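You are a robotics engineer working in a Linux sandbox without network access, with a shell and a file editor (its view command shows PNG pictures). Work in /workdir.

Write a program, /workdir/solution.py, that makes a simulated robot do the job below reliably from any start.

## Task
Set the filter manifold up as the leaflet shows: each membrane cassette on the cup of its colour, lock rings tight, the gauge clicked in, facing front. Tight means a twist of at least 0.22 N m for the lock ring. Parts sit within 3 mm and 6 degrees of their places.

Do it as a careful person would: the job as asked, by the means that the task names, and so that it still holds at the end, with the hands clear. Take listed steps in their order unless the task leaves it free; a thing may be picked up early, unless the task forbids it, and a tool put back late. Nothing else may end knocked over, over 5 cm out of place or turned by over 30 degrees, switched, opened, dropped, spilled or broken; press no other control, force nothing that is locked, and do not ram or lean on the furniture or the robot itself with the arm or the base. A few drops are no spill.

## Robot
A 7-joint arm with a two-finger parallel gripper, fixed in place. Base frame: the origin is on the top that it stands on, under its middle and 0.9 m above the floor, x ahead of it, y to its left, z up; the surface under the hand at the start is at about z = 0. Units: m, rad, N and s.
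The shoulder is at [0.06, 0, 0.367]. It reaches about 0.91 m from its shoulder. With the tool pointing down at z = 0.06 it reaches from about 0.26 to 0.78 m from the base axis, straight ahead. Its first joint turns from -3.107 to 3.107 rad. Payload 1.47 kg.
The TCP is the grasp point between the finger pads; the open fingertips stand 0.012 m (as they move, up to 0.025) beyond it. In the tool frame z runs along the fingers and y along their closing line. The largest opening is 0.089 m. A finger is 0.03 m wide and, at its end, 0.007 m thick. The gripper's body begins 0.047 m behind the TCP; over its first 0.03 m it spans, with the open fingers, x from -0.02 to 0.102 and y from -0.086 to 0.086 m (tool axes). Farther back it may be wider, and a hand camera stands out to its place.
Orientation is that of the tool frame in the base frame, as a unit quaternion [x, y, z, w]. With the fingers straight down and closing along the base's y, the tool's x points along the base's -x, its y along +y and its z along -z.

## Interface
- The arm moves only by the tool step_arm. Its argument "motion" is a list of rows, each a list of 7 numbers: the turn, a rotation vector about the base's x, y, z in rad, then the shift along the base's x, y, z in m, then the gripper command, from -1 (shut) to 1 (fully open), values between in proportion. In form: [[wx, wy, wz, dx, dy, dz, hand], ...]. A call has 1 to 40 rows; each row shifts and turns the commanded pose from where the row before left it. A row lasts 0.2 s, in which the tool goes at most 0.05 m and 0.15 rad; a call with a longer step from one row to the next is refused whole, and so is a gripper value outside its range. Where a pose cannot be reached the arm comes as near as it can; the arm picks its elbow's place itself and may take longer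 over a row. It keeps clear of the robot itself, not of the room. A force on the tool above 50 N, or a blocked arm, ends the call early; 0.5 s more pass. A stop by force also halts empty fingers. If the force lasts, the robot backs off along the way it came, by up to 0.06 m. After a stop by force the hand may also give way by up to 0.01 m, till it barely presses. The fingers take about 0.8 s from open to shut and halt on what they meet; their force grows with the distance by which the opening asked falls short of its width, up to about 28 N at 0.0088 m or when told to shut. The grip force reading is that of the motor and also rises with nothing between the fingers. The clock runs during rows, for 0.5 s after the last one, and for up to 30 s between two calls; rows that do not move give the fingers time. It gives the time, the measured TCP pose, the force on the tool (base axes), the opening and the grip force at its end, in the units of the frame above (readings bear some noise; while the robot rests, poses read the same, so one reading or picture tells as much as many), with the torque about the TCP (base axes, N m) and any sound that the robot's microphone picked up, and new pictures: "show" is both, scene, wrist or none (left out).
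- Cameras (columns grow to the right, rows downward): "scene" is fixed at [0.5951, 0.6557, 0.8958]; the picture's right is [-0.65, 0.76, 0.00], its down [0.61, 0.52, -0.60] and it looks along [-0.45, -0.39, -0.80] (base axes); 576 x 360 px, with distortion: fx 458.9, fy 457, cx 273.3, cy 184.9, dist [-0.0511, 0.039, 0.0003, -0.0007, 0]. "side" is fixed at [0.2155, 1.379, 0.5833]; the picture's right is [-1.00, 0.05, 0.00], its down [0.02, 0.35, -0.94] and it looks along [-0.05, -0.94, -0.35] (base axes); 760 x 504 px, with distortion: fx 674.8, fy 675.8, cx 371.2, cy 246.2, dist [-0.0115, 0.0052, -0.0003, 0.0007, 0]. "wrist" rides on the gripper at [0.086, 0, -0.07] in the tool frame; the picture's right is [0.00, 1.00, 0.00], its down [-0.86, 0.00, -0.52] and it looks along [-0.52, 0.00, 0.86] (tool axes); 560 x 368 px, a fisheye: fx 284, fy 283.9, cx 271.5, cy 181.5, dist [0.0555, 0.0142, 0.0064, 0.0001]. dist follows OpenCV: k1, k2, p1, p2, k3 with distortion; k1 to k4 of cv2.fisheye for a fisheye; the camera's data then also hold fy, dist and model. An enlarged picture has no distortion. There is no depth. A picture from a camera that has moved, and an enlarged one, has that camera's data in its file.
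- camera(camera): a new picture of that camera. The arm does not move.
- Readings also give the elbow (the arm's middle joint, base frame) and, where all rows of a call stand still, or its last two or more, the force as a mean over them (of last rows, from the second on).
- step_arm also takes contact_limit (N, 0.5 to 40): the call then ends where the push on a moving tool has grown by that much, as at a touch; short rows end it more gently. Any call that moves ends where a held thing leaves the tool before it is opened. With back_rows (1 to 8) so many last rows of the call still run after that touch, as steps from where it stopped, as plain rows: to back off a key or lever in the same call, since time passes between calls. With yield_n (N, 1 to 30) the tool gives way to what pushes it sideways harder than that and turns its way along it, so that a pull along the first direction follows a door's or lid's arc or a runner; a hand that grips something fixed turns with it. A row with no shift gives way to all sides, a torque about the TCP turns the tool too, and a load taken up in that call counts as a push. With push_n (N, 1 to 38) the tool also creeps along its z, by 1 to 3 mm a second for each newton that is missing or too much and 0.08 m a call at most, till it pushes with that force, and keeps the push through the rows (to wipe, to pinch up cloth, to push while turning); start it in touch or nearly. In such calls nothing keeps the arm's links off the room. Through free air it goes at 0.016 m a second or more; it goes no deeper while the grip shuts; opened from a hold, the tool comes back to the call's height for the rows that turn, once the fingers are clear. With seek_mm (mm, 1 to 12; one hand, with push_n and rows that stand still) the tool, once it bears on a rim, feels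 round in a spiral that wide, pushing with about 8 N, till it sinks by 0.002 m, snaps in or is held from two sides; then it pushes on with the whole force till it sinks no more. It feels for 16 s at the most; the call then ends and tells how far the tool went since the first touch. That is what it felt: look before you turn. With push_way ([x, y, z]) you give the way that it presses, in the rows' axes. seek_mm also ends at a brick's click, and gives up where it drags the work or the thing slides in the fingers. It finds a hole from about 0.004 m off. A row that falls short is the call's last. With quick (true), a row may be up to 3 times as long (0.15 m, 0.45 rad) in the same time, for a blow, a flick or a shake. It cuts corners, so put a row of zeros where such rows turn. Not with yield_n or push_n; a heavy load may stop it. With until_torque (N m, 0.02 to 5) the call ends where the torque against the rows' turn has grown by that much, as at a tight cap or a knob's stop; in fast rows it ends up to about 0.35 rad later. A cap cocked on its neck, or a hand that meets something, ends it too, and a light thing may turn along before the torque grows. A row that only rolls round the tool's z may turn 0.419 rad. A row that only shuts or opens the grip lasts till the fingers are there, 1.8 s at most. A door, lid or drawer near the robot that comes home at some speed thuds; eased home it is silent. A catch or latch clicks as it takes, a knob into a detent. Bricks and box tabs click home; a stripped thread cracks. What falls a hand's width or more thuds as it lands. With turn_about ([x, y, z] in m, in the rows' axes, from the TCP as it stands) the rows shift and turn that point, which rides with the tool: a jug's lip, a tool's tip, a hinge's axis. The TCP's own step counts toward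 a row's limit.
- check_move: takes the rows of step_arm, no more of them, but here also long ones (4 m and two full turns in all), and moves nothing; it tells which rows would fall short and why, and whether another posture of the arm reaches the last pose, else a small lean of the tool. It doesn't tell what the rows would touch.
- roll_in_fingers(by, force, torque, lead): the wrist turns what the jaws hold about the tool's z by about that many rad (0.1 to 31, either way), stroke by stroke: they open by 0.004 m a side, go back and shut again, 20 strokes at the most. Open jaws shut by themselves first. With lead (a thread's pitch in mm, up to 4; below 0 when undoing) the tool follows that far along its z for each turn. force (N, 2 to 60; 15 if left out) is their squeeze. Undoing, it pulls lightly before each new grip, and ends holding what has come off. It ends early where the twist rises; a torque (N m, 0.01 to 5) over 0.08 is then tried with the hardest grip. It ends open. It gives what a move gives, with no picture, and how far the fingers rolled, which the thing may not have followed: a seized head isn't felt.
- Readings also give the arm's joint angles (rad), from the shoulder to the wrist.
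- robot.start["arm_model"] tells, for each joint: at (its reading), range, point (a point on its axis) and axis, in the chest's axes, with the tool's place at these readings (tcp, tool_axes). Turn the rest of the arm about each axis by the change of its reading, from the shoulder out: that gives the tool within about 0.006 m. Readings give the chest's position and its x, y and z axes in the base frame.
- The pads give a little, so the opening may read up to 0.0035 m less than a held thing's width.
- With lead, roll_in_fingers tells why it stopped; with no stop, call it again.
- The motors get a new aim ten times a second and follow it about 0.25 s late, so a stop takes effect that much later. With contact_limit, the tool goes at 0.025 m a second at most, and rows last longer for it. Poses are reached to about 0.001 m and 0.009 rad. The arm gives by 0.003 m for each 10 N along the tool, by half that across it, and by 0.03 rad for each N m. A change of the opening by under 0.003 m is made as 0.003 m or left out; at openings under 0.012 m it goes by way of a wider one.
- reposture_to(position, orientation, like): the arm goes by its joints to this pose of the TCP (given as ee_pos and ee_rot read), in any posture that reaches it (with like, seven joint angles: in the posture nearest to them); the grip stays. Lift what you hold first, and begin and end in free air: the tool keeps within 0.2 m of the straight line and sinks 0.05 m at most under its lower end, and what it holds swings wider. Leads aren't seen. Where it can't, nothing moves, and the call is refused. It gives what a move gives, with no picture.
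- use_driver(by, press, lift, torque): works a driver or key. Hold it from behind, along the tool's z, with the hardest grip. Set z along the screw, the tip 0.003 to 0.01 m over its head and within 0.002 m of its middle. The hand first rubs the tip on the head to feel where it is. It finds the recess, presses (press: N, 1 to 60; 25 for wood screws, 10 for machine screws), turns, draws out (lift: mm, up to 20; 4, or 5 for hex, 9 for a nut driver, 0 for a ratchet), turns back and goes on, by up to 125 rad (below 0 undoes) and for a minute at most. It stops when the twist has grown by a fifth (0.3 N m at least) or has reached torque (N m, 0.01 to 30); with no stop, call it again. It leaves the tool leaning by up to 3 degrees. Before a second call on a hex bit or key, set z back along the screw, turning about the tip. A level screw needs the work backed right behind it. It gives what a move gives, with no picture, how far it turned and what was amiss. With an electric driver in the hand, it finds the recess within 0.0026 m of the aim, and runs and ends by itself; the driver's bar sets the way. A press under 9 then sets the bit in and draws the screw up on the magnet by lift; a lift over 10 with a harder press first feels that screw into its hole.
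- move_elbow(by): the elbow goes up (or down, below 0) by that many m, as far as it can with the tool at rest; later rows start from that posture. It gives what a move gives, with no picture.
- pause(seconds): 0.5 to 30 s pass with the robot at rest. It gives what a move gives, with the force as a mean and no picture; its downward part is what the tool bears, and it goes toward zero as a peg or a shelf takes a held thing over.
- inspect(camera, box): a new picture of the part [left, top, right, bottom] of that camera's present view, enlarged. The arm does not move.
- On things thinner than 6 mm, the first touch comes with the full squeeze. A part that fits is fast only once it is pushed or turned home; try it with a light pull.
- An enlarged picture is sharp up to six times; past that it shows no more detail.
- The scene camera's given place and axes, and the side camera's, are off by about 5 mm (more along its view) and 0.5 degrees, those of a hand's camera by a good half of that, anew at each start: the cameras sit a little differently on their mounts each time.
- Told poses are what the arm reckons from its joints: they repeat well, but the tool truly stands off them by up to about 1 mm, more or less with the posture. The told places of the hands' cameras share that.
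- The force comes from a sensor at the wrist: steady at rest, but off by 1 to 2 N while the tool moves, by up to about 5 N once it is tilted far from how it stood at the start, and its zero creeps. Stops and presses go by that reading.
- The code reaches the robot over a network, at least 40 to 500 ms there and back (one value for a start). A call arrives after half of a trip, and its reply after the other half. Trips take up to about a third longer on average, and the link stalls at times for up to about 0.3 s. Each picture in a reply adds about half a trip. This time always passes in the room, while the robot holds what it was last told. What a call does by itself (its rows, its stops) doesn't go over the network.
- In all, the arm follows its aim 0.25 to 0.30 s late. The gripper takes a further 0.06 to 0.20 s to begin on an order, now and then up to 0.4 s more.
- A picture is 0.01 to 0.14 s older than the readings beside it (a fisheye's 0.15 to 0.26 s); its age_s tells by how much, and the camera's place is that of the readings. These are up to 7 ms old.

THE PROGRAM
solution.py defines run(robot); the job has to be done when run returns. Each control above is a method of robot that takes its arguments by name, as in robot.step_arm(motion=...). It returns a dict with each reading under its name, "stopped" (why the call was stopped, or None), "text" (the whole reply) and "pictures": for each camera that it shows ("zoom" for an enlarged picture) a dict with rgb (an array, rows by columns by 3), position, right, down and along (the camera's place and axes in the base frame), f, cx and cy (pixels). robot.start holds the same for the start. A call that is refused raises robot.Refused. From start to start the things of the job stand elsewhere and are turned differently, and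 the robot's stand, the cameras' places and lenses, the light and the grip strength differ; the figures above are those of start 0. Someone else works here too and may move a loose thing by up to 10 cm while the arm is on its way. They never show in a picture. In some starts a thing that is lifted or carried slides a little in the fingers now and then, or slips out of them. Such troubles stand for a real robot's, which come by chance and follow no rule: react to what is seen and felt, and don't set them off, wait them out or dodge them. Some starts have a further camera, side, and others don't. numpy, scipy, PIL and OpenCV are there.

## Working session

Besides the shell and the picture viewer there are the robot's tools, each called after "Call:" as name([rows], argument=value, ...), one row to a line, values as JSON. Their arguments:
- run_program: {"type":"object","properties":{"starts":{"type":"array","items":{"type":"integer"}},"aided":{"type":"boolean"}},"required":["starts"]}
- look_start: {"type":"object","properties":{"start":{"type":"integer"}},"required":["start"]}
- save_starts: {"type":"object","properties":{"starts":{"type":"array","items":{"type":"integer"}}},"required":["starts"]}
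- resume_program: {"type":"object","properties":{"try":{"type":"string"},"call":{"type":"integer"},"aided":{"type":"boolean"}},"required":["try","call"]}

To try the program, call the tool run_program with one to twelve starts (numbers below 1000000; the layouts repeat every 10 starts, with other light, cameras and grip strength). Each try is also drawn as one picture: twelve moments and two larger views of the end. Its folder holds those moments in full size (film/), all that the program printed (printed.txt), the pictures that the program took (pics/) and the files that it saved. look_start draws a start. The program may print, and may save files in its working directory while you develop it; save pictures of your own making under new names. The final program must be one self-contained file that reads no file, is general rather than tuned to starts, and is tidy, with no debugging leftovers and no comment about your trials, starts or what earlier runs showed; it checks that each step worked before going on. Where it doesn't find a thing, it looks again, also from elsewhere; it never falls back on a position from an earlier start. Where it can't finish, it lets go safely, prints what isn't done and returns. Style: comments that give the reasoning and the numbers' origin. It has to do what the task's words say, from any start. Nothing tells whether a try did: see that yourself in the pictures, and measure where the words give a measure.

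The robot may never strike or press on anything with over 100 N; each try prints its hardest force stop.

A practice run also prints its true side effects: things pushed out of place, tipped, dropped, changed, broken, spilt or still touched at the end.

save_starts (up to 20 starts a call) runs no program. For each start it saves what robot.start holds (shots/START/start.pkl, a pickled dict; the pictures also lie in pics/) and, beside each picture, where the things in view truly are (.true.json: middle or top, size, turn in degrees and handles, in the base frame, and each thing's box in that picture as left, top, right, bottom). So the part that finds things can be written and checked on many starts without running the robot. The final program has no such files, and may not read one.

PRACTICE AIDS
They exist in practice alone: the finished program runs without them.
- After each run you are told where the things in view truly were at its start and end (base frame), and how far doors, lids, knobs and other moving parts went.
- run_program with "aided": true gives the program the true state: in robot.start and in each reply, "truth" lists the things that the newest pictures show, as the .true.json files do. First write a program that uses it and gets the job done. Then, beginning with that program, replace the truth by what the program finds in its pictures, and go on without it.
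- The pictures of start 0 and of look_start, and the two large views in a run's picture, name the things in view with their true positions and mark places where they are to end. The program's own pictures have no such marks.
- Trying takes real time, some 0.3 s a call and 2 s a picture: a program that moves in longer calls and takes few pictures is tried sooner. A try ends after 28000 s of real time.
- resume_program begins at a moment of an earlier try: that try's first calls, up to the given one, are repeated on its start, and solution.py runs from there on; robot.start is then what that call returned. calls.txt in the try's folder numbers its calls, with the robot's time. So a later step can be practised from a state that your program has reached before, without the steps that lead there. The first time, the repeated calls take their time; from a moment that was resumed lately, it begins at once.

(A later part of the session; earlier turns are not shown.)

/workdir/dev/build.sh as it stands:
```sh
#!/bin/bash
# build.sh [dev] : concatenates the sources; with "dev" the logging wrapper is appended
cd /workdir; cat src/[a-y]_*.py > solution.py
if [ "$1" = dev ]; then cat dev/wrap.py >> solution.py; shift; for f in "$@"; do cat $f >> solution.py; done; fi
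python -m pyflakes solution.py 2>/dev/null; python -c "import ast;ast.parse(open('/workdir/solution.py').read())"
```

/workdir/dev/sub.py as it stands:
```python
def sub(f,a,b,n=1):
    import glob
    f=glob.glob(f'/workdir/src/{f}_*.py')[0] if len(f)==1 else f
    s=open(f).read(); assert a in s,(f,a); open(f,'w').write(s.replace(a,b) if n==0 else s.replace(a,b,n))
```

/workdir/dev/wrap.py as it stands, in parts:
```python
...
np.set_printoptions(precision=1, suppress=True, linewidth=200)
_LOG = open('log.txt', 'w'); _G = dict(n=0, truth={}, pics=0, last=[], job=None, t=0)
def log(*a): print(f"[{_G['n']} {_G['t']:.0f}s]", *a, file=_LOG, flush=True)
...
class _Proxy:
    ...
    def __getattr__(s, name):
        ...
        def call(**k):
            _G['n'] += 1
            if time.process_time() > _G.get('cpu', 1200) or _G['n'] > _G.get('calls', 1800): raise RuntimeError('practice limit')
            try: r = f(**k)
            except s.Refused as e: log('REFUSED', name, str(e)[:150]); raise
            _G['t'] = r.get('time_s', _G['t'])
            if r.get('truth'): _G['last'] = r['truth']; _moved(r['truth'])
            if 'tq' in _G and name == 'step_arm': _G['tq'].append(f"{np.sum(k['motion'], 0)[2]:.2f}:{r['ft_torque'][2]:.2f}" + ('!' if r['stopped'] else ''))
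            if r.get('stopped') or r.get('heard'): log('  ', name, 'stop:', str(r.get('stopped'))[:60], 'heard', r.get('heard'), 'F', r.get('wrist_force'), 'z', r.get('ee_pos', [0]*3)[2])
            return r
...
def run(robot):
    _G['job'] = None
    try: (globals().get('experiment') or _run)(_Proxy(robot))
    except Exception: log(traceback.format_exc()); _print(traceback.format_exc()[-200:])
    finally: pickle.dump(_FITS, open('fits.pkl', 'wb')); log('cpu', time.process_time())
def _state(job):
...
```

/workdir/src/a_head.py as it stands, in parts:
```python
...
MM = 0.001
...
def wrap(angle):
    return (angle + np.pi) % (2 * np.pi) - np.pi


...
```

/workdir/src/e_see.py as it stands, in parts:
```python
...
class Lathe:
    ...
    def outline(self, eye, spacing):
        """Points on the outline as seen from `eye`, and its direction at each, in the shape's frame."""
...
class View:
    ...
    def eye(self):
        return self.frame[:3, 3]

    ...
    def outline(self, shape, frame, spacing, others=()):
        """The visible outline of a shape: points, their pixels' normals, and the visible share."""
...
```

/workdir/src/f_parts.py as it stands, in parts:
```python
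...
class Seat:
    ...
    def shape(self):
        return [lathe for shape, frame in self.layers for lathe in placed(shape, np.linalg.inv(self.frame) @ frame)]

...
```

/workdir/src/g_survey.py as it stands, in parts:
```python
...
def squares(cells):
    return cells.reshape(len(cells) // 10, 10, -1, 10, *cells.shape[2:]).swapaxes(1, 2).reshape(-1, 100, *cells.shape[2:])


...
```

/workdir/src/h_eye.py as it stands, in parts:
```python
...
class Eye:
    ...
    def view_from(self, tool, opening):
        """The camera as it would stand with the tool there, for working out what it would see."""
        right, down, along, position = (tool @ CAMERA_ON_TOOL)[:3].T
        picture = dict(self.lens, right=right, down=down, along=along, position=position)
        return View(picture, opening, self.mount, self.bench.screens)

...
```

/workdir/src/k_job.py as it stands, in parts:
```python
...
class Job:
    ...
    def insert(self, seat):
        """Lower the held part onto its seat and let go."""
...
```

```bash
cd /workdir && cat src/j_scout.py
```

```text
# ---------------------------------------------------------------------------------------------
# Taking stock of the bench.
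# ---------------------------------------------------------------------------------------------
SWEEP_HEIGHT = 0.31  # keeps the fingertips 30 mm above a leaflet that hasn't been found yet


def stations(point):
    """Tool poses that have the camera look at a point from all round, 40 degrees off the vertical:
    steep enough to see past neighbours, flat enough to show a clear funnel's lines apart."""
    level = SPINS[::2, :3, :3] @ turn(1, np.pi)
    sight = level @ [-np.sin(0.7), 0, np.cos(0.7)]
    return np.concatenate([pose(axes, point - distance * sight - axes @ CAMERA_ON_TOOL[:3, 3])
                           for axes in (level, level @ turn(1, -0.35)) for distance in (0.25, 0.32)])


class Scout:
    def __init__(self, arm, eye, bench):
        self.arm, self.eye, self.bench = arm, eye, bench
        self.background = None  # the bench's clutter without the loose parts

    def go_to(self, tool, floor=CLEAR_HEIGHT):
        balls, solids = hand_balls(self.arm.opening), self.bench.solids()
        cost, joints = posture_path(tool[None], balls, solids, self.arm.joints)
        return np.isfinite(cost) and self.arm.travel(joints[0], balls, solids, floor)

    def sweep(self, aside):
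        """Wide pictures of all that the arm reaches: an arc looking inward at the stand, then one looking out."""
        self.arm.grip(FULL_OPENING)
        arcs = [(bearing, 0.33, np.pi) for bearing in range(-80, 81, 40)]
        arcs += [(bearing, 0.36, 0.2) for bearing in np.linspace(90, -90, 9)]
        views = []
        for bearing, radius, spin in arcs:
            way = turn(2, np.radians(bearing + aside))
            tool = pose(way @ turn(2, spin) @ turn(1, np.pi), way @ [radius, 0, SWEEP_HEIGHT] + [SHOULDER[0], 0, 0])
            if self.go_to(tool, SWEEP_HEIGHT - 0.025):
                views.append(self.eye.wide())
        return views

    def face(self, shape, frame, middle, earlier):
        """Go to where the camera sees a shape well, from another side than in the `earlier` views."""
        balls, solids = hand_balls(self.arm.opening), self.bench.solids()
        tools = stations(middle)
        tools = tools[(hand_gap(tools, balls, solids) > 0.01) & (tools[:, 2, 3] > CLEAR_HEIGHT + 0.025)]
        sights = middle - (tools @ CAMERA_ON_TOOL)[:, :3, 3]
        costs = rough_postures(tools, self.arm.joints)[1].min(-1, initial=np.inf) + 6 * np.linalg.norm(sights, axis=1)
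        for view in earlier:
            costs += 5 * np.maximum(0.9 - angle_between(sights, middle - view.eye), 0)
        others = self.bench.shapes(middle, frame)
        for i in np.flatnonzero(np.isfinite(costs)):
            costs[i] += 4 * (1 - self.eye.view_from(tools[i], self.arm.opening).outline(shape, frame, 6 * MM, others)[2])
        return any(np.isfinite(costs[i]) and self.go_to(tools[i]) for i in np.argsort(costs)[:6])

    def spins_over(self, seat):
        """Postures with the hand upright 60 mm over a seat that differ only in the last joint, by thirds of a turn."""
        balls, solids = hand_balls(self.arm.opening), self.bench.solids()
        tools = shifted(seat.frame, (seat.span[1] + 0.06) * UP) @ SPINS[::3] @ pose(turn(1, np.pi))
        cost, path = min((posture_path(tool[None], balls, solids, self.arm.joints) for tool in tools),
                         key=lambda found: found[0])
        spins = np.array([[*path[0, :6], angle] for angle in (-2.1, 0, 2.1)]) if np.isfinite(cost) else []
        return [q for q in spins if hand_gap(link_frames(q[None])[-1], balls, solids) > 5 * MM
                and arm_gap(q[None], balls, solids) > 0]

    def calibrate(self):
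        """Measure the cups, the port and the camera's mount in five views; False if they aren't seen.

        Turning only the last joint keeps the arm's own error the same, and so shows to 0.1 mm where the tool's
        axis lies in the picture.  The views from the side tell the camera's turn about that axis.
        """
        def look(posture):
            sides.append(self.eye.view_from(self.arm.tool, self.arm.opening))
            return [(posture, i, self.eye.close(seat.middle, seat.size + 0.01)) for i, seat in enumerate(seats)
                    if sides[-1].shows(seat.middle + grid(0.02, 0.02), 10).mean() > 0.8]

        seats, sides, shots = self.bench.seats, [], []
        for joints in self.spins_over(seats[1]):
            if self.arm.travel(joints, hand_balls(self.arm.opening), self.bench.solids(), CLEAR_HEIGHT):
                shots += look(0)
        for posture in range(1, 6 - len(sides)):
            if self.face(seats[1].shape, seats[1].frame, seats[1].middle, sides):
                shots += look(posture)
        heights = np.array([np.mean(seat.span) * UP for seat in seats])
        for reach in (9, 2):
            sightings = []
            for posture, i, view in shots:
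                (shape, frame), *others = seats[i].layers + self.bench.shapes(seats[i].middle, seats[i].frame)
                across = view.frame[:3, :2].T
                _, frame = climb([view], shape, frame, [(reach, 1.5), (1.5, 0.5)], across, others)
                frame, quality = refine([view], shape, frame, freedom(3, 3, 0), others)
                if quality > 0.55:
                    sightings.append((posture, i, view, frame[:3, 3] + heights[i]))
            if len(sightings) < 6:
                return False
            middles = np.array([seat.frame[:3, 3] * [1, 1, 0] for seat in seats]) + heights
            self.bench.set_manifold(self.eye.calibrate(sightings, middles) - heights, [seat.name for seat in seats])
        return True

    def find_seats(self):
        """Sweep till the manifold is found and measured, if need be again from in between; returns the views."""
        views = []
        for aside in (0, 11, -6):
            views += self.sweep(aside)
            if not self.bench.leaflets:
                self.bench.leaflets = find_leaflets(views)
                self.bench.update()
            found = find_manifold(views, busy_spots(clutter(views)))
            if found:
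                frame, colours = found
                places = carry(frame, np.outer([-CUP_SPACING, 0, CUP_SPACING, PORT_OFFSET], [1, 0, 0]))
                self.bench.set_manifold(places, [*colours, "port"])
                if self.calibrate():
                    return views
        raise Failed("the manifold was not found")

    def survey(self):
        """Find the leaflets, the manifold and the parts, which stand upright to begin with."""
        self.arm.move(shifted(self.arm.tool, max(SWEEP_HEIGHT + 0.02 - self.arm.tool[2, 3], 0) * UP), step=0.04)
        views = self.find_seats()
        for aside, reach in ((None, 0.55), (17, 0.7), (-9, 2.0)):  # the parts are laid out beside the manifold
            if self.sought():
                views = self.sweep(aside) if aside else views
                spots = busy_spots(clutter(views))
                near = np.linalg.norm(spots - self.bench.seats[1].frame[:3, 3], axis=1) < reach
                self.take_stock(views, spots[near], [], fallen=False)
        self.background = clutter(views)
        places = [part.frame[:3, 3] for part in self.bench.loose]
        self.bench.bare = bare_spots(self.background, places + [seat.frame[:3, 3] for seat in self.bench.seats])
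        for place in places:
            self.background[np.linalg.norm(MAP - place, axis=-1) < 0.05] = 0.15

    def sought(self):
        """The kinds of which a part is missing, the plainest to see first, as they rule out their places."""
        return [kind for kind in (CASSETTE, RING, SUPPORT, GAUGE, FUNNEL) if self.bench.missing(kind)]

    def circle(self, place):
        """Wide pictures of a place on the bench from four sides."""
        self.arm.grip(FULL_OPENING)
        views, place = [], place * [1, 1, 0]
        while len(views) < 4 and self.face(RING_SHAPE, pose(place=place), place + 0.03 * UP, views):
            views.append(self.eye.wide())
        return views

    def search(self, near):
        """Look for missing parts where the bench has changed, and ever further round the place of the trouble.

        A part may have been moved by 0.1 m, and one that has fallen may have rolled anywhere.
        """
        manifold, views, rejected = self.bench.seats[1].frame[:3, 3], [], []
        for look, where, centre, reach in ((self.circle, near, near, 0.14), (self.sweep, 6, near, 0.3),
                                           (self.circle, manifold, manifold, 0.24), (self.sweep, -11, near, 2.0)):
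            if self.sought():
                views += look(where)
                cells = clutter(views)
                around = np.linalg.norm((MAP - centre)[..., :2], axis=-1) < reach
                changes = np.where(around, cells, np.minimum(cells, cells - self.background + 0.2))
                self.take_stock(views, busy_spots(changes), rejected, fallen=True)
            if where is manifold:
                for kind in self.sought():
                    for seat in self.bench.seats_for(kind):
                        if self.bench.missing(kind) and kind not in seat.stack:
                            self.look_on(seat, kind)

    def take_stock(self, views, spots, rejected, fallen):
        """Look for missing parts at some spots of the views, leaving out the places that have been `rejected`."""
        for kind in self.sought():
            for rank, frame in enumerate(self.candidates(views, kind, spots, rejected, fallen)):
                if self.bench.missing(kind) and self.vacant(kind, frame, rejected):
                    part = self.confirm(kind, frame, fallen, askew=fallen and rank < 2)
                    if part:
                        self.bench.add(part)
                    else:
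                        rejected.append(Part(kind, frame, ""))

    def vacant(self, kind, frame, rejected):
        middle = carry(frame, [kind.middle])[0]
        taken = self.bench.loose + [part for part in rejected if part.kind is kind]
        return (all(solid.distance(middle) > -MM for solid in self.bench.things() + STAND[:2])
                and all(np.linalg.norm((part.middle - middle)[:2]) > 0.015 for part in taken))

    def candidates(self, views, kind, spots, rejected, fallen):
        def suits(frame):
            share = 0.06 if kind is CASSETTE else 0.4  # at a rough pose the thin coloured rim is mostly missed
            return (self.vacant(kind, frame, rejected)
                    and shade(views, kind.shape, frame, kind.skin, share) in self.bench.shades_sought(kind))

        holes, most = self.bench.holes, self.bench.missing(kind) + 3
        if kind is GAUGE and not fallen:  # it stands next to the supports
            spots = [2 * a - b for a, b in permutations(holes, 2) if np.linalg.norm(a - b) < 0.07] or spots
        found = scan(views, kind.rough, kind.middle, kind.standing + kind.lying * fallen, spots, suits, most)
        if fallen and kind.in_rack:
            found += scan(views, kind.rough, kind.middle, kind.lying, [h + RACK_HEIGHT * UP for h in holes], suits, 2)
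        return foremost(found, most)

    def confirm(self, kind, frame, fallen, askew):
        """Look closely at what may be a part, from a second side if in doubt; returns it if it is one."""
        views, middle = [], carry(frame, [kind.middle])[0]
        others = self.bench.shapes(middle)
        starts = frame @ SPINS[:24 if kind is GAUGE else 1:12]  # a gauge may face either way
        while len(views) < 2 and self.face(kind.shape, frame, middle, views):
            views.append(self.eye.close(middle, kind.size + (0.02 if fallen else 0.014)))
            fits = [locate(views, kind, start, 12, others, np.radians(range(-16, 17, 8))) for start in starts]
            if not fallen and max(quality for _, quality in fits) < 0.4 * kind.clarity:
                break
            if len(views) == 1 and (fallen or kind is GAUGE or fits[0][1] < 1.25 * kind.clarity):
                continue
            if fallen:
                fits.append(locate_fallen(views, kind, middle, others))
            if askew and max(quality for _, quality in fits) < 1.2 * kind.clarity:
                fits.append(locate_askew(views, kind, middle, others))
            found, quality = likeliest(views, kind, fits, others)
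            part = described(views, kind, found)
            if quality > kind.clarity and self.bench.lacks(part):
                return part
        return None

    def measure_seat(self, seat, *others):
        """Measure a seat from the posture in which the arm is to deal with it, so that the arm's own error cancels."""
        view = self.eye.close(seat.middle, seat.size + 0.008)
        frame = locate_seat(view, seat, [*self.bench.shapes(seat.middle, seat.frame), *others])
        if frame is not None:
            seat.frame = frame
        return frame is not None

    def look_on(self, seat, kind, in_view=False):
        """Look for a part on a seat from up to three sides; returns it, or None if it isn't there.

        One that sits right is noted on the seat's stack, any other among the loose parts.
        """
        wanted = seat.fitted(kind)
        middle = carry(wanted, [kind.middle])[0]
        views, others = [], self.bench.shapes(middle)
        for _ in range(3):
            seat.stack.append(kind)  # till more is known, the arm keeps clear of it
            if in_view and not views or self.face(kind.shape, wanted, middle, views):
                views.append(self.eye.close(middle, kind.size + (0.02 if views else 0.008)))
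            seat.stack.pop()
            found, quality = locate_seated(views, kind, wanted, others) if views else (wanted, 0)
            part = described(views, kind, found)
            if quality > 0.85 * kind.clarity and seat.takes(part):
                seat.stack.append(kind)
                return part
        if len(views) < 2:
            return None
        found, quality = likeliest(views, kind, [(found, quality), locate_askew(views, kind, middle, others)], others)
        part = described(views, kind, found)
        if quality < 0.85 * kind.clarity or not self.bench.lacks(part):
            return None
        if seat.takes(part):
            seat.stack.append(kind)
        else:
            self.bench.add(part)
        return part

    def audit(self, near):
        """Make sure that the seats round a place of trouble are still there, with their parts on them."""
        for seat in self.bench.seats:
            if np.linalg.norm((seat.middle - near)[:2]) < 0.12 and not seat.fast:
                sides = []
                while len(sides) < 3 and self.face(seat.shape, seat.frame, seat.middle, sides):
                    if self.measure_seat(seat):
                        break
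                    sides.append(self.eye.view_from(self.arm.tool, self.arm.opening))
                else:
                    self.find_seats()
                while seat.stack and not self.look_on(seat, seat.stack.pop(), in_view=not sides):
                    continue
```

```bash
cd /workdir && cat src/k_job.py
```

```text
# ---------------------------------------------------------------------------------------------
# Picking, putting and tightening.
# ---------------------------------------------------------------------------------------------
TOUCH = 7.0  # N; the force reading wanders by 2 N while the tool moves
TIGHT = 0.36  # N m; well over the 0.22 asked for, as readings scatter, and under the 0.5 that the pads pass on
PATIENCE = 10  # troubles in a row


@dataclass(eq=False)
class Held:
    part: Part
    hold: Hold
    grasp: np.ndarray


class Job:
    def __init__(self, robot):
        self.bench = Bench()
        self.arm = Arm(robot)
        self.eye = Eye(self.arm, self.bench)
        self.scout = Scout(self.arm, self.eye, self.bench)
        self.planner = Planner(self.arm, self.eye, self.bench)
        self.held = None
        self.way_out = []  # tool poses that lead from where the hand works back into free air

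    def travel(self, joints, tool):
        """Go to the hover posture for a tool pose."""
        balls = hand_balls(self.arm.opening)
        if self.held:
            balls = np.r_[balls, as_balls(carry(np.linalg.inv(self.held.grasp), self.held.part.kind.corners))]
        arrived = self.arm.travel(joints, balls, self.bench.solids(), CLEAR_HEIGHT)
        if not arrived:
            self.planner.refused.append(tool)
        return arrived

    def go_in(self, tools, step=4 * MM):
        """From the hover down to the last pose, feeling for contact; returns how far short it stopped."""
        self.way_out = [tools[-2], tools[0]]
        if self.arm.move(tools[-2], step=5 * MM, contact_limit=TOUCH):
            self.arm.move(tools[-1], step=step, contact_limit=TOUCH)
        if "blocked" in str(self.arm.state["stopped"]):
            self.planner.refused.append(tools[-1])
        return self.arm.tool[2, 3] - tools[-1][2, 3]

    def go_out(self):
        while self.way_out:
            if self.arm.tool[2, 3] < self.way_out[0][2, 3] - MM:
                feeling = dict(contact_limit=20) if self.held and len(self.way_out) > 1 else {}
                if not self.arm.move(self.way_out[0], step=8 * MM, **feeling) and feeling:
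                    self.ease()
                    self.let_go()
                    raise Failed("the part is caught")
            del self.way_out[0]

    def ease(self):
        """Take the load off the arm, which would spring by 3 mm for each 10 N when the fingers open."""
        self.arm.move(shifted(self.arm.aim, (self.arm.tool - self.arm.aim)[2, 3] * UP))

    def squeeze(self, hold):
        self.arm.grip(hold.width * MM - SQUEEZE)
        if abs(self.arm.width - hold.width * MM) > 4 * MM:  # the pads give by up to 3.5 mm
            self.arm.grip(hold.width * MM + 2 * FINGER_GAP)
            raise Failed("the fingers did not close on the part")

    def let_go(self):
        hold, self.held, self.arm.holding = self.held.hold, None, None
        self.arm.grip(hold.width * MM + 2 * RELEASE_GAP)

    def measure_part(self, part):
        """Measure a loose part from the hover; returns the change of its pose, or None if it isn't there."""
        view = self.eye.close(part.middle, part.kind.size + 0.012)
        others = self.bench.shapes(part.middle, part.frame)
        frame, quality = locate([view], part.kind, part.frame, 9, others, np.radians([0, -8, 8]))
        if quality < 0.65 * part.kind.clarity:
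            return None
        change, part.frame = frame @ np.linalg.inv(part.frame), frame
        return change

    def measure_grasp(self):
        kind, grasp = self.held.part.kind, self.held.grasp
        view = self.eye.close(carry(self.arm.tool @ np.linalg.inv(grasp), [kind.middle])[0], kind.size + 0.02)
        frame, quality = locate_held(view, kind, view.tool @ np.linalg.inv(grasp))
        if quality > 0.5 * kind.clarity:
            self.held.grasp = np.linalg.inv(frame) @ view.tool

    def pick(self, part, goal):
        """Take a part in a grasp that also serves at the goal; False if there is no such grasp."""
        for _ in range(8):
            plan = self.planner.transfer(part, part_stop(part), goal)
            if not plan:
                return False
            hold, grasp, leg = plan
            self.arm.grip(hold.width * MM + 2 * FINGER_GAP)
            if not self.travel(leg.joints, leg.tools[-1]):
                continue
            change = self.measure_part(part)
            if change is None:
                self.planner.refused.append(leg.tools[-1])
                self.bench.loose.remove(part)
                raise Failed("the part is not seen where it was")
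            tools = change @ leg.tools
            if np.abs(tools - leg.tools)[-1, :3, 3].max() > 3 * MM:
                continue
            if not self.arm.reaches(tools[2:]):
                self.planner.refused.append(leg.tools[-1])
                continue
            self.bench.loose.remove(part)
            if self.go_in(tools) > 2 * MM:
                self.planner.refused.append(leg.tools[-1])
                raise Failed("the fingers met something on the way to the part")
            self.squeeze(hold)
            self.held, self.arm.holding = Held(part, hold, grasp), self.arm.width
            self.go_out()
            self.measure_grasp()
            return True
        raise Failed("the part could not be reached")

    def bring(self, stop):
        """Carry the held part over a stop; returns the way in and the part's pose there, or None if there is no way."""
        for _ in range(8):
            leg = self.planner.leg(self.held.part, self.held.hold, self.held.grasp, stop)
            if not leg:
                break
            if not self.travel(leg.joints, leg.tools[-1]):
                continue
            self.measure_grasp()
            frame = leg.frame
            if stop.seat:
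                in_hand = (self.held.part.kind.shape, self.arm.tool @ np.linalg.inv(self.held.grasp))
                if not self.scout.measure_seat(stop.seat, in_hand):
                    self.planner.refused.append(leg.tools[-1])
                    raise Failed("the seat is not seen where it was")
                frame = pose(frame[:3, :3], stop.seat.place_of(self.held.part.kind.release)[:3, 3])
            tools = way_in(frame @ self.held.grasp, stop.rise)
            if np.abs((tools - leg.tools)[-1] * [1, 1, 1, 20]).max() > 0.07:  # 4 degrees or 3.5 mm: plan anew
                continue
            if self.arm.reaches(tools[2:]):
                return tools, frame
            self.planner.refused.append(leg.tools[-1])
        return None

    def park(self, stops):
        """Put the held part down at the first of some stops that takes it."""
        for stop in stops:
            way = self.bring(stop)
            if way and self.go_in(way[0]) < 4 * MM:
                self.bench.add(Part(self.held.part.kind, way[1], self.held.part.shade))
                self.let_go()
                return self.go_out()
            self.go_out()
        raise Failed("no place was found to put the part down")

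    def fetch(self, kind, seat):
        """Get a part for this seat into the hand, putting it down and taking it anew if no one grasp will do.

        The outermost go first, which makes room for those beside the stand.
        """
        goal = seat_stop(kind, seat)
        for _ in range(4):
            parts = [p for p in self.bench.loose if p.kind is kind and (kind is not CASSETTE or p.shade == seat.name)]
            if not parts:
                raise Failed("the part has not been found")
            parts.sort(key=lambda part: (part.frame[2, 3] < 0.04, -np.linalg.norm(part.middle - SHOULDER)))
            if any(self.pick(part, goal) for part in parts):
                return
            ways = ((part, stop) for part in parts for stop in self.planner.parkings(part))
            stop = next((stop for part, stop in ways if self.pick(part, stop)), None)
            if not stop:
                break
            self.park([stop, *self.planner.parkings(self.held.part)])
        raise Failed("no grasp was found that brings the part to its seat")

    def insert(self, seat):
        """Lower the held part onto its seat and let go."""
        kind = self.held.part.kind
        for _ in range(3):
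            way = self.bring(seat_stop(kind, seat))
            if not way:
                raise Failed("the part can't be brought to its seat as it is held")
            tools, self.arm.heard = way[0], ""
            tools[-1, 2, 3] -= 1.2 * MM  # to be sure of reaching the seat despite the errors in height
            if self.go_in(tools, 3 * MM) > 1.7 * MM and self.planner.untried(tools[-1]):
                # It may stand on a chamfer, which guides it under a firmer push.
                self.arm.move(shifted(tools[-1], -2 * MM * UP), step=2 * MM, contact_limit=2 * TOUCH)
            if self.arm.tool[2, 3] - tools[-1, 2, 3] < 4.2 * MM:
                if kind is GAUGE:
                    seat.fast = self.press(tools[-1], 24)
                self.ease()
                self.let_go()
                return self.go_out()
            self.go_out()
        raise Failed("the part would not go onto its seat")

    def press(self, tool, force):
        """Push the gauge on till it is heard to click.  That takes up to 20 N, under which the arm gives by 6 mm."""
        if "snap" not in self.arm.heard:
            self.arm.move(shifted(tool, -force * 0.4 * MM * UP), step=1.5 * MM, contact_limit=force)
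        return "snap" in self.arm.heard

    def reach_over(self, seat, tips, width, lengths):
        """Hover over a seat for an upright stroke (see Planner.stroke); returns its way in and its angle."""
        self.arm.grip(width * MM + 2 * FINGER_GAP)
        for _ in range(8):
            plan = self.planner.stroke(seat, tips, width, lengths)
            if not plan:
                break
            (start, angle, joints), before = plan, seat.frame
            sweep = start @ pose(turn(2, np.linspace(0, angle, 4)))
            if self.travel(joints, start) and self.arm.reaches(sweep) and self.scout.measure_seat(seat):
                start = shifted(start, (seat.frame - before)[:3, 3])
                return [shifted(start, height * UP) for height in (HOVER, 0.02, 0)], angle
            self.planner.refused.append(start)
        raise Failed("the hand found no way down onto the seat")

    def press_home(self, seat):
        """Push on the gauge's top with shut fingers, for when it slid between the pads instead of clicking in."""
        tools, _ = self.reach_over(seat, GAUGE.seat + 2 * GAUGE.middle[2] / MM, 0, [0])
        self.arm.grip(0)
        self.arm.heard = ""
        self.go_in(tools)
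        heard = self.press(tools[-1], 32)
        self.go_out()
        gauge = self.scout.look_on(seat, seat.stack.pop(), in_view=True)
        # It stands 1.4 mm higher before it clicks, so a silent one counts only if it is seen to be down.
        seat.fast = GAUGE in seat.stack and (heard or (gauge.frame - seat.fitted(GAUGE))[2, 3] < 0.7 * MM)

    def tighten(self, seat):
        """Screw a lock ring down and nip it up.

        The pads take what will be its top 7 mm, which keeps the palm 2 mm above the funnel.
        """
        hold = RING.holds[0]
        tools, angle = self.reach_over(seat, RING.seat + 24, hold.width, [12, 9, 6, 4, 2])
        if self.go_in(tools) > 2 * MM:
            raise Failed("the fingers met something on the way to the ring")
        try:
            twist = self.screw(tools[-1], angle)
        finally:
            self.arm.grip(hold.width * MM + 2 * RELEASE_GAP)
            self.way_out = [shifted(self.arm.aim, HOVER * UP)]
        self.go_out()
        ring = self.scout.look_on(seat, seat.stack.pop(), in_view=True)
        seat.fast = RING in seat.stack and twist > 0.27 and (ring.frame - seat.place_of(RING.seat))[2, 3] < 2 * MM

    def screw(self, start, angle):
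        """Turn a ring clockwise in strokes; returns the greatest twist that it was felt to bear.

        The thread takes 19 rad at 0.03 N m; then the twist rises by 0.8 N m a rad.  So the ring is run down
        till the twist rises, and then turned in steps that add 0.06 N m each.  The reading chatters, so three
        of them are averaged.  If it no longer rises, the pads are slipping.
        """
        def turned():
            return (0.3 - rotation_vector(self.arm.aim[:3, :3] @ start[:3, :3].T)[2]) % (2 * np.pi) - 0.3

        def turn_to(goal, **limits):  # by way of the middle, so that the way round is never in doubt
            return self.arm.move(*start @ pose(turn(2, [(turned() + goal) / 2, goal])), **limits)

        hold, twists, greatest = RING.holds[0], None, 0.0
        for _ in range(int(28 / angle) + 2):
            self.arm.rest()
            zero = self.arm.state["ft_torque"][2]
            self.squeeze(hold)
            while turned() < angle - 0.08:
                if twists is None:
                    twists = None if turn_to(angle, step_angle=0.11, until_torque=0.15) else [0.0, 0.0]
                    continue
                self.arm.move(start @ pose(turn(2, turned() + 0.08)))
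                twists.append(self.arm.state["ft_torque"][2] - zero)
                greatest = max(greatest, np.mean(twists[-3:]))
                if greatest > TIGHT or len(twists) > 25:
                    return greatest
                if len(twists) > 8 and np.mean(twists[-5:]) < 0.1:  # it was only a rough spot
                    twists = None
            self.arm.grip(hold.width * MM + 2 * RELEASE_GAP)
            turn_to(0, step_angle=0.4)
        return greatest

    def fit(self, kind, seat):
        """Do one step of the leaflet, or what is left of it."""
        if kind not in seat.stack:
            self.fetch(kind, seat)
            self.insert(seat)
            self.scout.look_on(seat, kind, in_view=True)
            if kind not in seat.stack:
                seat.fast = False
                raise Failed("the part does not sit right")
        if kind in (RING, GAUGE) and not seat.fast:
            (self.tighten if kind is RING else self.press_home)(seat)
            if not seat.fast:
                raise Failed("the part is not fast")

    def regain(self, place, kind, seat):
        """After a trouble at a place in some step: get clear, free the hand and find out how things stand."""
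        self.go_out()
        if self.held:
            self.park(self.planner.parkings(self.held.part))
        if self.bench.missing(kind) and kind not in seat.stack and np.linalg.norm((place - seat.middle)[:2]) < 0.06:
            self.scout.look_on(seat, kind)
        self.scout.audit(place)
        self.scout.search(place)

    def work(self):
        """Take the leaflet's steps in their order, each time the first that isn't done."""
        self.scout.survey()
        troubles, place = 0, None
        while self.bench.steps_left():
            kind, seat = self.bench.steps_left()[0]
            try:
                if place is not None:
                    self.regain(place, kind, seat)
                    place = None
                else:
                    self.fit(kind, seat)
                    troubles, self.planner.refused = 0, []
            except Failed as trouble:
                print(f"{kind.name} ({seat.name}): {trouble}")
                troubles += 1
                if place is None or isinstance(trouble, Slipped):
                    place = self.arm.tool[:3, 3]
                if isinstance(trouble, Slipped):
                    self.let_go()
                if troubles > PATIENCE:
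                    raise Failed("too many troubles in a row") from trouble

    def leave(self):
        """Get the hand clear.  A part that is still in it is lowered till it touches something, and let go."""
        if self.held:
            here = self.arm.aim
            self.arm.holding = None
            self.arm.move(shifted(here, -here[2, 3] * UP), step=4 * MM, contact_limit=TOUCH)
            self.let_go()
            self.way_out = self.way_out or [here]
        self.go_out()
        raised = shifted(self.arm.aim, 0.05 * UP)
        if self.arm.reaches([raised]):
            self.arm.move(raised, contact_limit=2 * TOUCH)


def run(robot):
    job = Job(robot)
    try:
        job.work()
    except (Failed, robot.Refused) as trouble:
        left = ", ".join(f"{kind.name} ({seat.name})" for kind, seat in job.bench.steps_left())
        print(f"Stopped: {trouble}.  Not done: {left or 'the whole job'}.")
    else:
        print("The manifold is set up.")
    job.leave()
```

```bash
cd /workdir && python - <<'E'
import re
p='dev/wrap.py'; s=open(p).read()
s=s.replace("""            except s.Refused as e: log('REFUSED', name, str(e)[:150]); raise
""","""            except s.Refused as e:
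                log('REFUSED', name, str(e)[:150], (np.round(_G['job'].arm.joints, 2).tolist(), np.round(k['like'], 2).tolist()) if 'like' in k else ''); raise
""")
s=s.replace("_G['n'] > _G.get('calls', 1800):","_G['n'] > _G.get('calls', 1800) or time.time() - _T0 > 6000:")
s=s.replace("_LOG = open('log.txt', 'w');","_T0 = time.time(); _LOG = open('log.txt', 'w');")
s=s.replace("log('cpu', time.process_time())","log('cpu', time.process_time(), 'real', time.time() - _T0)")
open(p,'w').write(s)
E
dev/build.sh dev; awk 'length>120{print FILENAME": "FNR}' src/*.py
```

```text
src/g_survey.py: 59
src/j_scout.py: 52
```

```bash
cd /workdir && python - <<'E'
import sys; sys.path.insert(0,'dev')
from sub import sub
sub('g',"""    return cells.reshape(len(cells) // 10, 10, -1, 10, *cells.shape[2:]).swapaxes(1, 2).reshape(-1, 100, *cells.shape[2:])
""","""    rest = cells.shape[2:]
    return cells.reshape(len(cells) // 10, 10, -1, 10, *rest).swapaxes(1, 2).reshape(-1, 100, *rest)
""")
sub('j',"""            costs[i] += 4 * (1 - self.eye.view_from(tools[i], self.arm.opening).outline(shape, frame, 6 * MM, others)[2])
""","""            share = self.eye.view_from(tools[i], self.arm.opening).outline(shape, frame, 6 * MM, others)[2]
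            costs[i] += 4 * (1 - share)
""")
E
dev/build.sh dev
```

```text
(no output)
```

Call:
run_program(starts=[40,41,42,43,44,45,46,47,48,49], aided=true)

```text
start 40: the simulator could not run this start; take another

start 41: the simulator could not run this start; take another

start 42: the program ran to its end; ended at 1774 s after 795 calls; force stops 0; side effects: none; picture: runs/036_start42/film.png
truly, at the start (base frame, m): filter manifold middle [0.472, -0.157, 0.038], turned -24.0 degrees; filter support middle [0.566, -0.394, 0.023], turned -26.0 degrees; blue membrane cassette middle [0.318, 0.112, 0.006], turned -36.0 degrees; filter funnel middle [0.355, 0.039, 0.038], turned -72.0 degrees; filter support middle [0.62, -0.42, 0.023], turned -26.0 degrees; yellow membrane cassette middle [0.201, 0.027, 0.006], turned -34.0 degrees; filter funnel middle [0.302, 0.186, 0.038], turned -53.0 degrees; filter support middle [0.673, -0.447, 0.023], turned -26.0 degrees; red membrane cassette middle [0.2, -0.067, 0.006], turned -8.0 degrees; filter funnel middle [0.195, 0.191, 0.038], turned -49.0 degrees; lock ring middle [0.728, -0.179, 0.016], turned -57.0 degrees; lock ring middle [0.691, -0.264, 0.016], turned -57.0 degrees; lock ring middle [0.837, -0.268, 0.016], turned -56.0 degrees; vacuum gauge middle [0.727, -0.473, 0.04], turned -26.0 degrees; filter manifold leaflet middle [0.63, 0.102, 0.133], turned -38.0 degrees
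truly, at the end (base frame, m): filter manifold middle [0.472, -0.157, 0.038], turned -24.0 degrees; filter support middle [0.564, -0.198, 0.066], turned 9.0 degrees; blue membrane cassette middle [0.399, -0.123, 0.084], turned -119.0 degrees; filter funnel middle [0.4, -0.123, 0.121], turned -96.0 degrees; filter support middle [0.481, -0.161, 0.066], turned -27.0 degrees; yellow membrane cassette middle [0.482, -0.161, 0.084], turned 33.0 degrees; filter funnel middle [0.302, 0.186, 0.038], turned -53.0 degrees; filter support middle [0.399, -0.124, 0.066], turned -157.0 degrees; red membrane cassette middle [0.564, -0.198, 0.085], turned -104.0 degrees; filter funnel middle [0.482, -0.161, 0.121], turned -102.0 degrees; lock ring middle [0.728, -0.179, 0.016], turned -57.0 degrees; lock ring middle [0.691, -0.264, 0.016], turned -57.0 degrees; lock ring middle [0.837, -0.268, 0.016], turned -56.0 degrees; vacuum gauge middle [0.727, -0.473, 0.04], turned -26.0 degrees; ball pot middle [0.053, 0.24, 0.018], turned -37.0 degrees; lock nut middle [0.092, 0.346, 0.011], turned -45.0 degrees
funnel (red): the part has not been found
funnel (red): the part has not been found
funnel (red): the part is not seen where it was
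or('practice limit')
                                                                                                                 ^^^^^^^^^^^^^^^^^^^^^^^^^^^^^^^^^^^^
RuntimeError: practice limit

start 43: the simulator could not run this start; take another

start 44: the simulator could not run this start; take another

start 45: the simulator could not run this start; take another

start 46: the simulator could not run this start; take another

start 47: the program ran to its end; ended at 1253 s after 686 calls; force stops 0; side effects: none; picture: runs/036_start47/film.png
truly, at the start (base frame, m): filter manifold middle [0.312, -0.05, 0.038], turned -87.0 degrees; filter support middle [0.123, -0.185, 0.023], turned -88.0 degrees; blue membrane cassette middle [0.121, 0.26, 0.006], turned -122.0 degrees; filter funnel middle [0.292, 0.157, 0.038], turned -104.0 degrees; filter support middle [0.126, -0.245, 0.023], turned -88.0 degrees; yellow membrane cassette middle [0.115, 0.352, 0.006], turned -114.0 degrees; filter funnel middle [0.241, 0.289, 0.038], turned -73.0 degrees; filter support middle [0.128, -0.305, 0.023], turned -88.0 degrees; red membrane cassette middle [0.207, 0.152, 0.006], turned -63.0 degrees; filter funnel middle [0.349, 0.302, 0.038], turned -54.0 degrees; lock ring middle [0.207, -0.198, 0.016], turned -88.0 degrees; lock ring middle [0.315, -0.332, 0.016], turned -122.0 degrees; lock ring middle [0.372, -0.451, 0.016], turned -84.0 degrees; vacuum gauge middle [0.131, -0.365, 0.04], turned -88.0 degrees; filter manifold leaflet middle [0.481, -0.061, 0.133], turned -90.0 degrees
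truly, at the end (base frame, m): filter manifold middle [0.311, -0.05, 0.038], turned -87.0 degrees; filter support middle [0.316, -0.15, 0.066], turned -69.0 degrees; filter funnel middle [0.316, -0.15, 0.121], turned -56.0 degrees; filter support middle [0.312, -0.06, 0.066], turned -24.0 degrees; yellow membrane cassette middle [0.312, -0.06, 0.084], turned -137.0 degrees; filter funnel middle [0.312, -0.06, 0.121], turned 139.0 degrees; filter support middle [0.307, 0.03, 0.066], turned 51.0 degrees; red membrane cassette middle [0.316, -0.15, 0.084], turned -143.0 degrees; filter funnel middle [0.307, 0.03, 0.121], turned -64.0 degrees; lock ring middle [0.316, -0.15, 0.084], turned -106.0 degrees; lock ring middle [0.312, -0.06, 0.084], turned -139.0 degrees; lock ring middle [0.308, 0.03, 0.084], turned -41.0 degrees; vacuum gauge middle [0.318, -0.202, 0.074], turned -88.0 degrees; filter manifold leaflet middle [0.481, -0.061, 0.133], turned -90.0 degrees; stem holder middle [0.127, -0.275, 0.01], turned -88.0 degrees
The manifold is set up.

start 48: the simulator could not run this start; take another

start 49: the simulator could not run this start; take another
```

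```bash
cd /workdir; ls runs | tail -12; for d in runs/036_*; do echo $d; ls $d | wc -l; tail -2 $d/log.txt | cut -c1-200; done; free -m; nproc; cat /sys/fs/cgroup/memory.max /sys/fs/cgroup/memory.events 2>/dev/null
```

```text
035_start30
035_start36
036_start40
036_start41
036_start42
036_start43
036_start44
036_start45
036_start46
036_start47
036_start48
036_start49
runs/036_start40
17
[46 60s] sweep 13 (2s)
runs/036_start41
18
[56 77s] sweep 14 (3s)
runs/036_start42
216

[796 1773s] cpu 1200.589239214 real 4708.638819217682
runs/036_start43
18
[58 70s] sweep 14 (3s)
runs/036_start44
18
[58 68s] sweep 14 (3s)
runs/036_start45
18
[55 73s] sweep 14 (3s)
runs/036_start46
18
[56 66s] sweep 14 (3s)
runs/036_start47
136
[684 1250s] PRINT The manifold is set up.
[686 1253s] cpu 365.380496363 real 3982.2001252174377
runs/036_start48
21
[59 70s] sweep 14 (2s)
runs/036_start49
17
[51 72s] sweep 13 (4s)
               total        used        free      shared  buff/cache   available
Mem:            3984         358        3499          13         353        3626
Swap:              0           0           0
2
```

```bash
cd /workdir && cat dev/regress.py dev/env.py; dmesg 2>/dev/null | tail -5; ls runs/036_start40; cat runs/036_start40/printed.txt
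```

```text
"""Survey regression on saved sweeps: manifold and candidates against the truth."""
exec(open('/workdir/dev/env.py').read())
np.set_printoptions(precision=1,suppress=True)
def check(run):
    d=glob.glob(f'/workdir/runs/{run}*')[0]; V=[]
    for n in range(1,15):
        v=pic(run,n,pose())
        if v.fisheye is None: break
        V.append(v)
    last=sorted(glob.glob(d+'/v*.pkl'))[-1]; m=pickle.load(open(last,'rb'))['mount']
    T=list({(t['name'],tuple(t['centre'])):t for v in V for t in v.p['truth']}.values())
    b=Bench(); mount=pose()
    for v in V: v.screens=b.screens; v.mount=mount
    t0=time.process_time(); b.leaflets=find_leaflets(V); b.update(); found=find_manifold(V,busy_spots(clutter(V)))
    M=[t for t in T if t['name']=='filter manifold'][0]
    if not found: print(run,'NO MANIFOLD'); return
    fr,col=found; mount[:]=m
    b.set_manifold(carry(fr,np.outer([-CUP_SPACING,0,CUP_SPACING,PORT_OFFSET],[1,0,0])),[*col,'port'])
    out=f"{run} {col} {np.linalg.norm(carry(fr,[[-.01,0,0]])[0][:2]-M['centre'][:2])*1e3:.0f}mm {time.process_time()-t0:.0f}s"
    s=Scout(None,None,b); spots=busy_spots(clutter(V)); spots=spots[np.linalg.norm(spots-fr[:3,3],axis=1)<.55]; out+=f' spots {len(spots)}'
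    for k in s.sought():
        C=s.candidates(V,k,spots,[],False); marks=''
        for f in C:
            mid=carry(f,[k.middle])[0]; t=[t for t in T if t['name'].endswith(k.name) and np.linalg.norm(mid[:2]-t['centre'][:2])<.011]
            if not b.missing(k): break
            marks+='+' if t else '-'
            if t: b.add(Part(k,shifted(f,(t[0]['centre']-mid)*[1,1,0]),t[0]['name'].split()[0]))
        out+=f" | {k.name} {marks}{'!!!' if b.missing(k) else ''}"
    print(out,f'{time.process_time()-t0:.0f}s',flush=True)
for run in sys.argv[1:]: check(run)
import pickle,glob,json,sys,time
sys.path.insert(0,'/workdir/dev'); from mont import mont; import L
exec(''.join(open(f).read() for f in sorted(glob.glob('/workdir/src/[a-y]_*.py'))))
np.set_printoptions(precision=4,suppress=True,linewidth=200)
def zview(f,mount):
    c=pickle.load(open(f,'rb')); return View(c,c['w'],mount)
def overlay(v,items,k=1,spacing=1.5*MM,others=()):
    im=cv2.resize(v.rgb[...,::-1].copy(),None,fx=k,fy=k,interpolation=cv2.INTER_CUBIC)
    for shape,frame in items:
        P,n,s=v.outline(shape,frame,spacing,others)
        for u in v.project(P): cv2.circle(im,tuple(int(round(a*8)) for a in (u+.5)*k-.5),8,(0,255,0),-1,cv2.LINE_AA,3)
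    return im

def survey(n,mount=None): return [View(p,p['width'],pose() if mount is None else mount) for p in pickle.load(open(L.SURV[n],'rb'))]
def pic(run,no,mount=None):
    d=glob.glob(f'/workdir/runs/{run}*')[0]; p=pickle.load(open(f'{d}/v{no:03d}.pkl','rb')); p['rgb']=cv2.imdecode(p['rgb'],-1)
    v=View(p,p['w'],p['mount'] if mount is None else mount); v.p=p; v.no=no; return v
def fits(run): return pickle.load(open(glob.glob(f'/workdir/runs/{run}*')[0]+'/fits.pkl','rb'))
def show(ims,cols=4,size=380):
    cv2.imwrite('/workdir/dev/v.png',mont([cv2.resize(i,None,fx=size/max(i.shape),fy=size/max(i.shape),interpolation=cv2.INTER_AREA) for i in ims],cols))
KINDS={k.name:k for k in ORDER}
_w=open('/workdir/dev/wrap.py').read(); exec(_w[_w.index('def _load'):_w.index('_fit = Job.fit')])
class _FakeRobot:
    class Refused(Exception): pass
def job_from(f):
    S=pickle.load(open(glob.glob('/workdir/runs/'+f)[0],'rb')); r=_FakeRobot(); t=link_frames(S['joints'])[-1]
    r.start={'ee_pos':t[:3,3],'ee_rot':Rotation.from_matrix(t[:3,:3]).as_quat(),'joint angles':S['joints'],'grip_width':S['opening']}
    r.camera=lambda camera:{'pictures':{'wrist':dict(S['lens'],rgb=np.zeros((368,560,3),np.uint8))}}
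    j=Job(r); _load(j,S); return j,S
log.txt
pics
printed.txt
solution.py
v001.pkl
v002.pkl
v003.pkl
v004.pkl
v005.pkl
v006.pkl
v007.pkl
v008.pkl
v009.pkl
v010.pkl
v011.pkl
v012.pkl
v013.pkl
```

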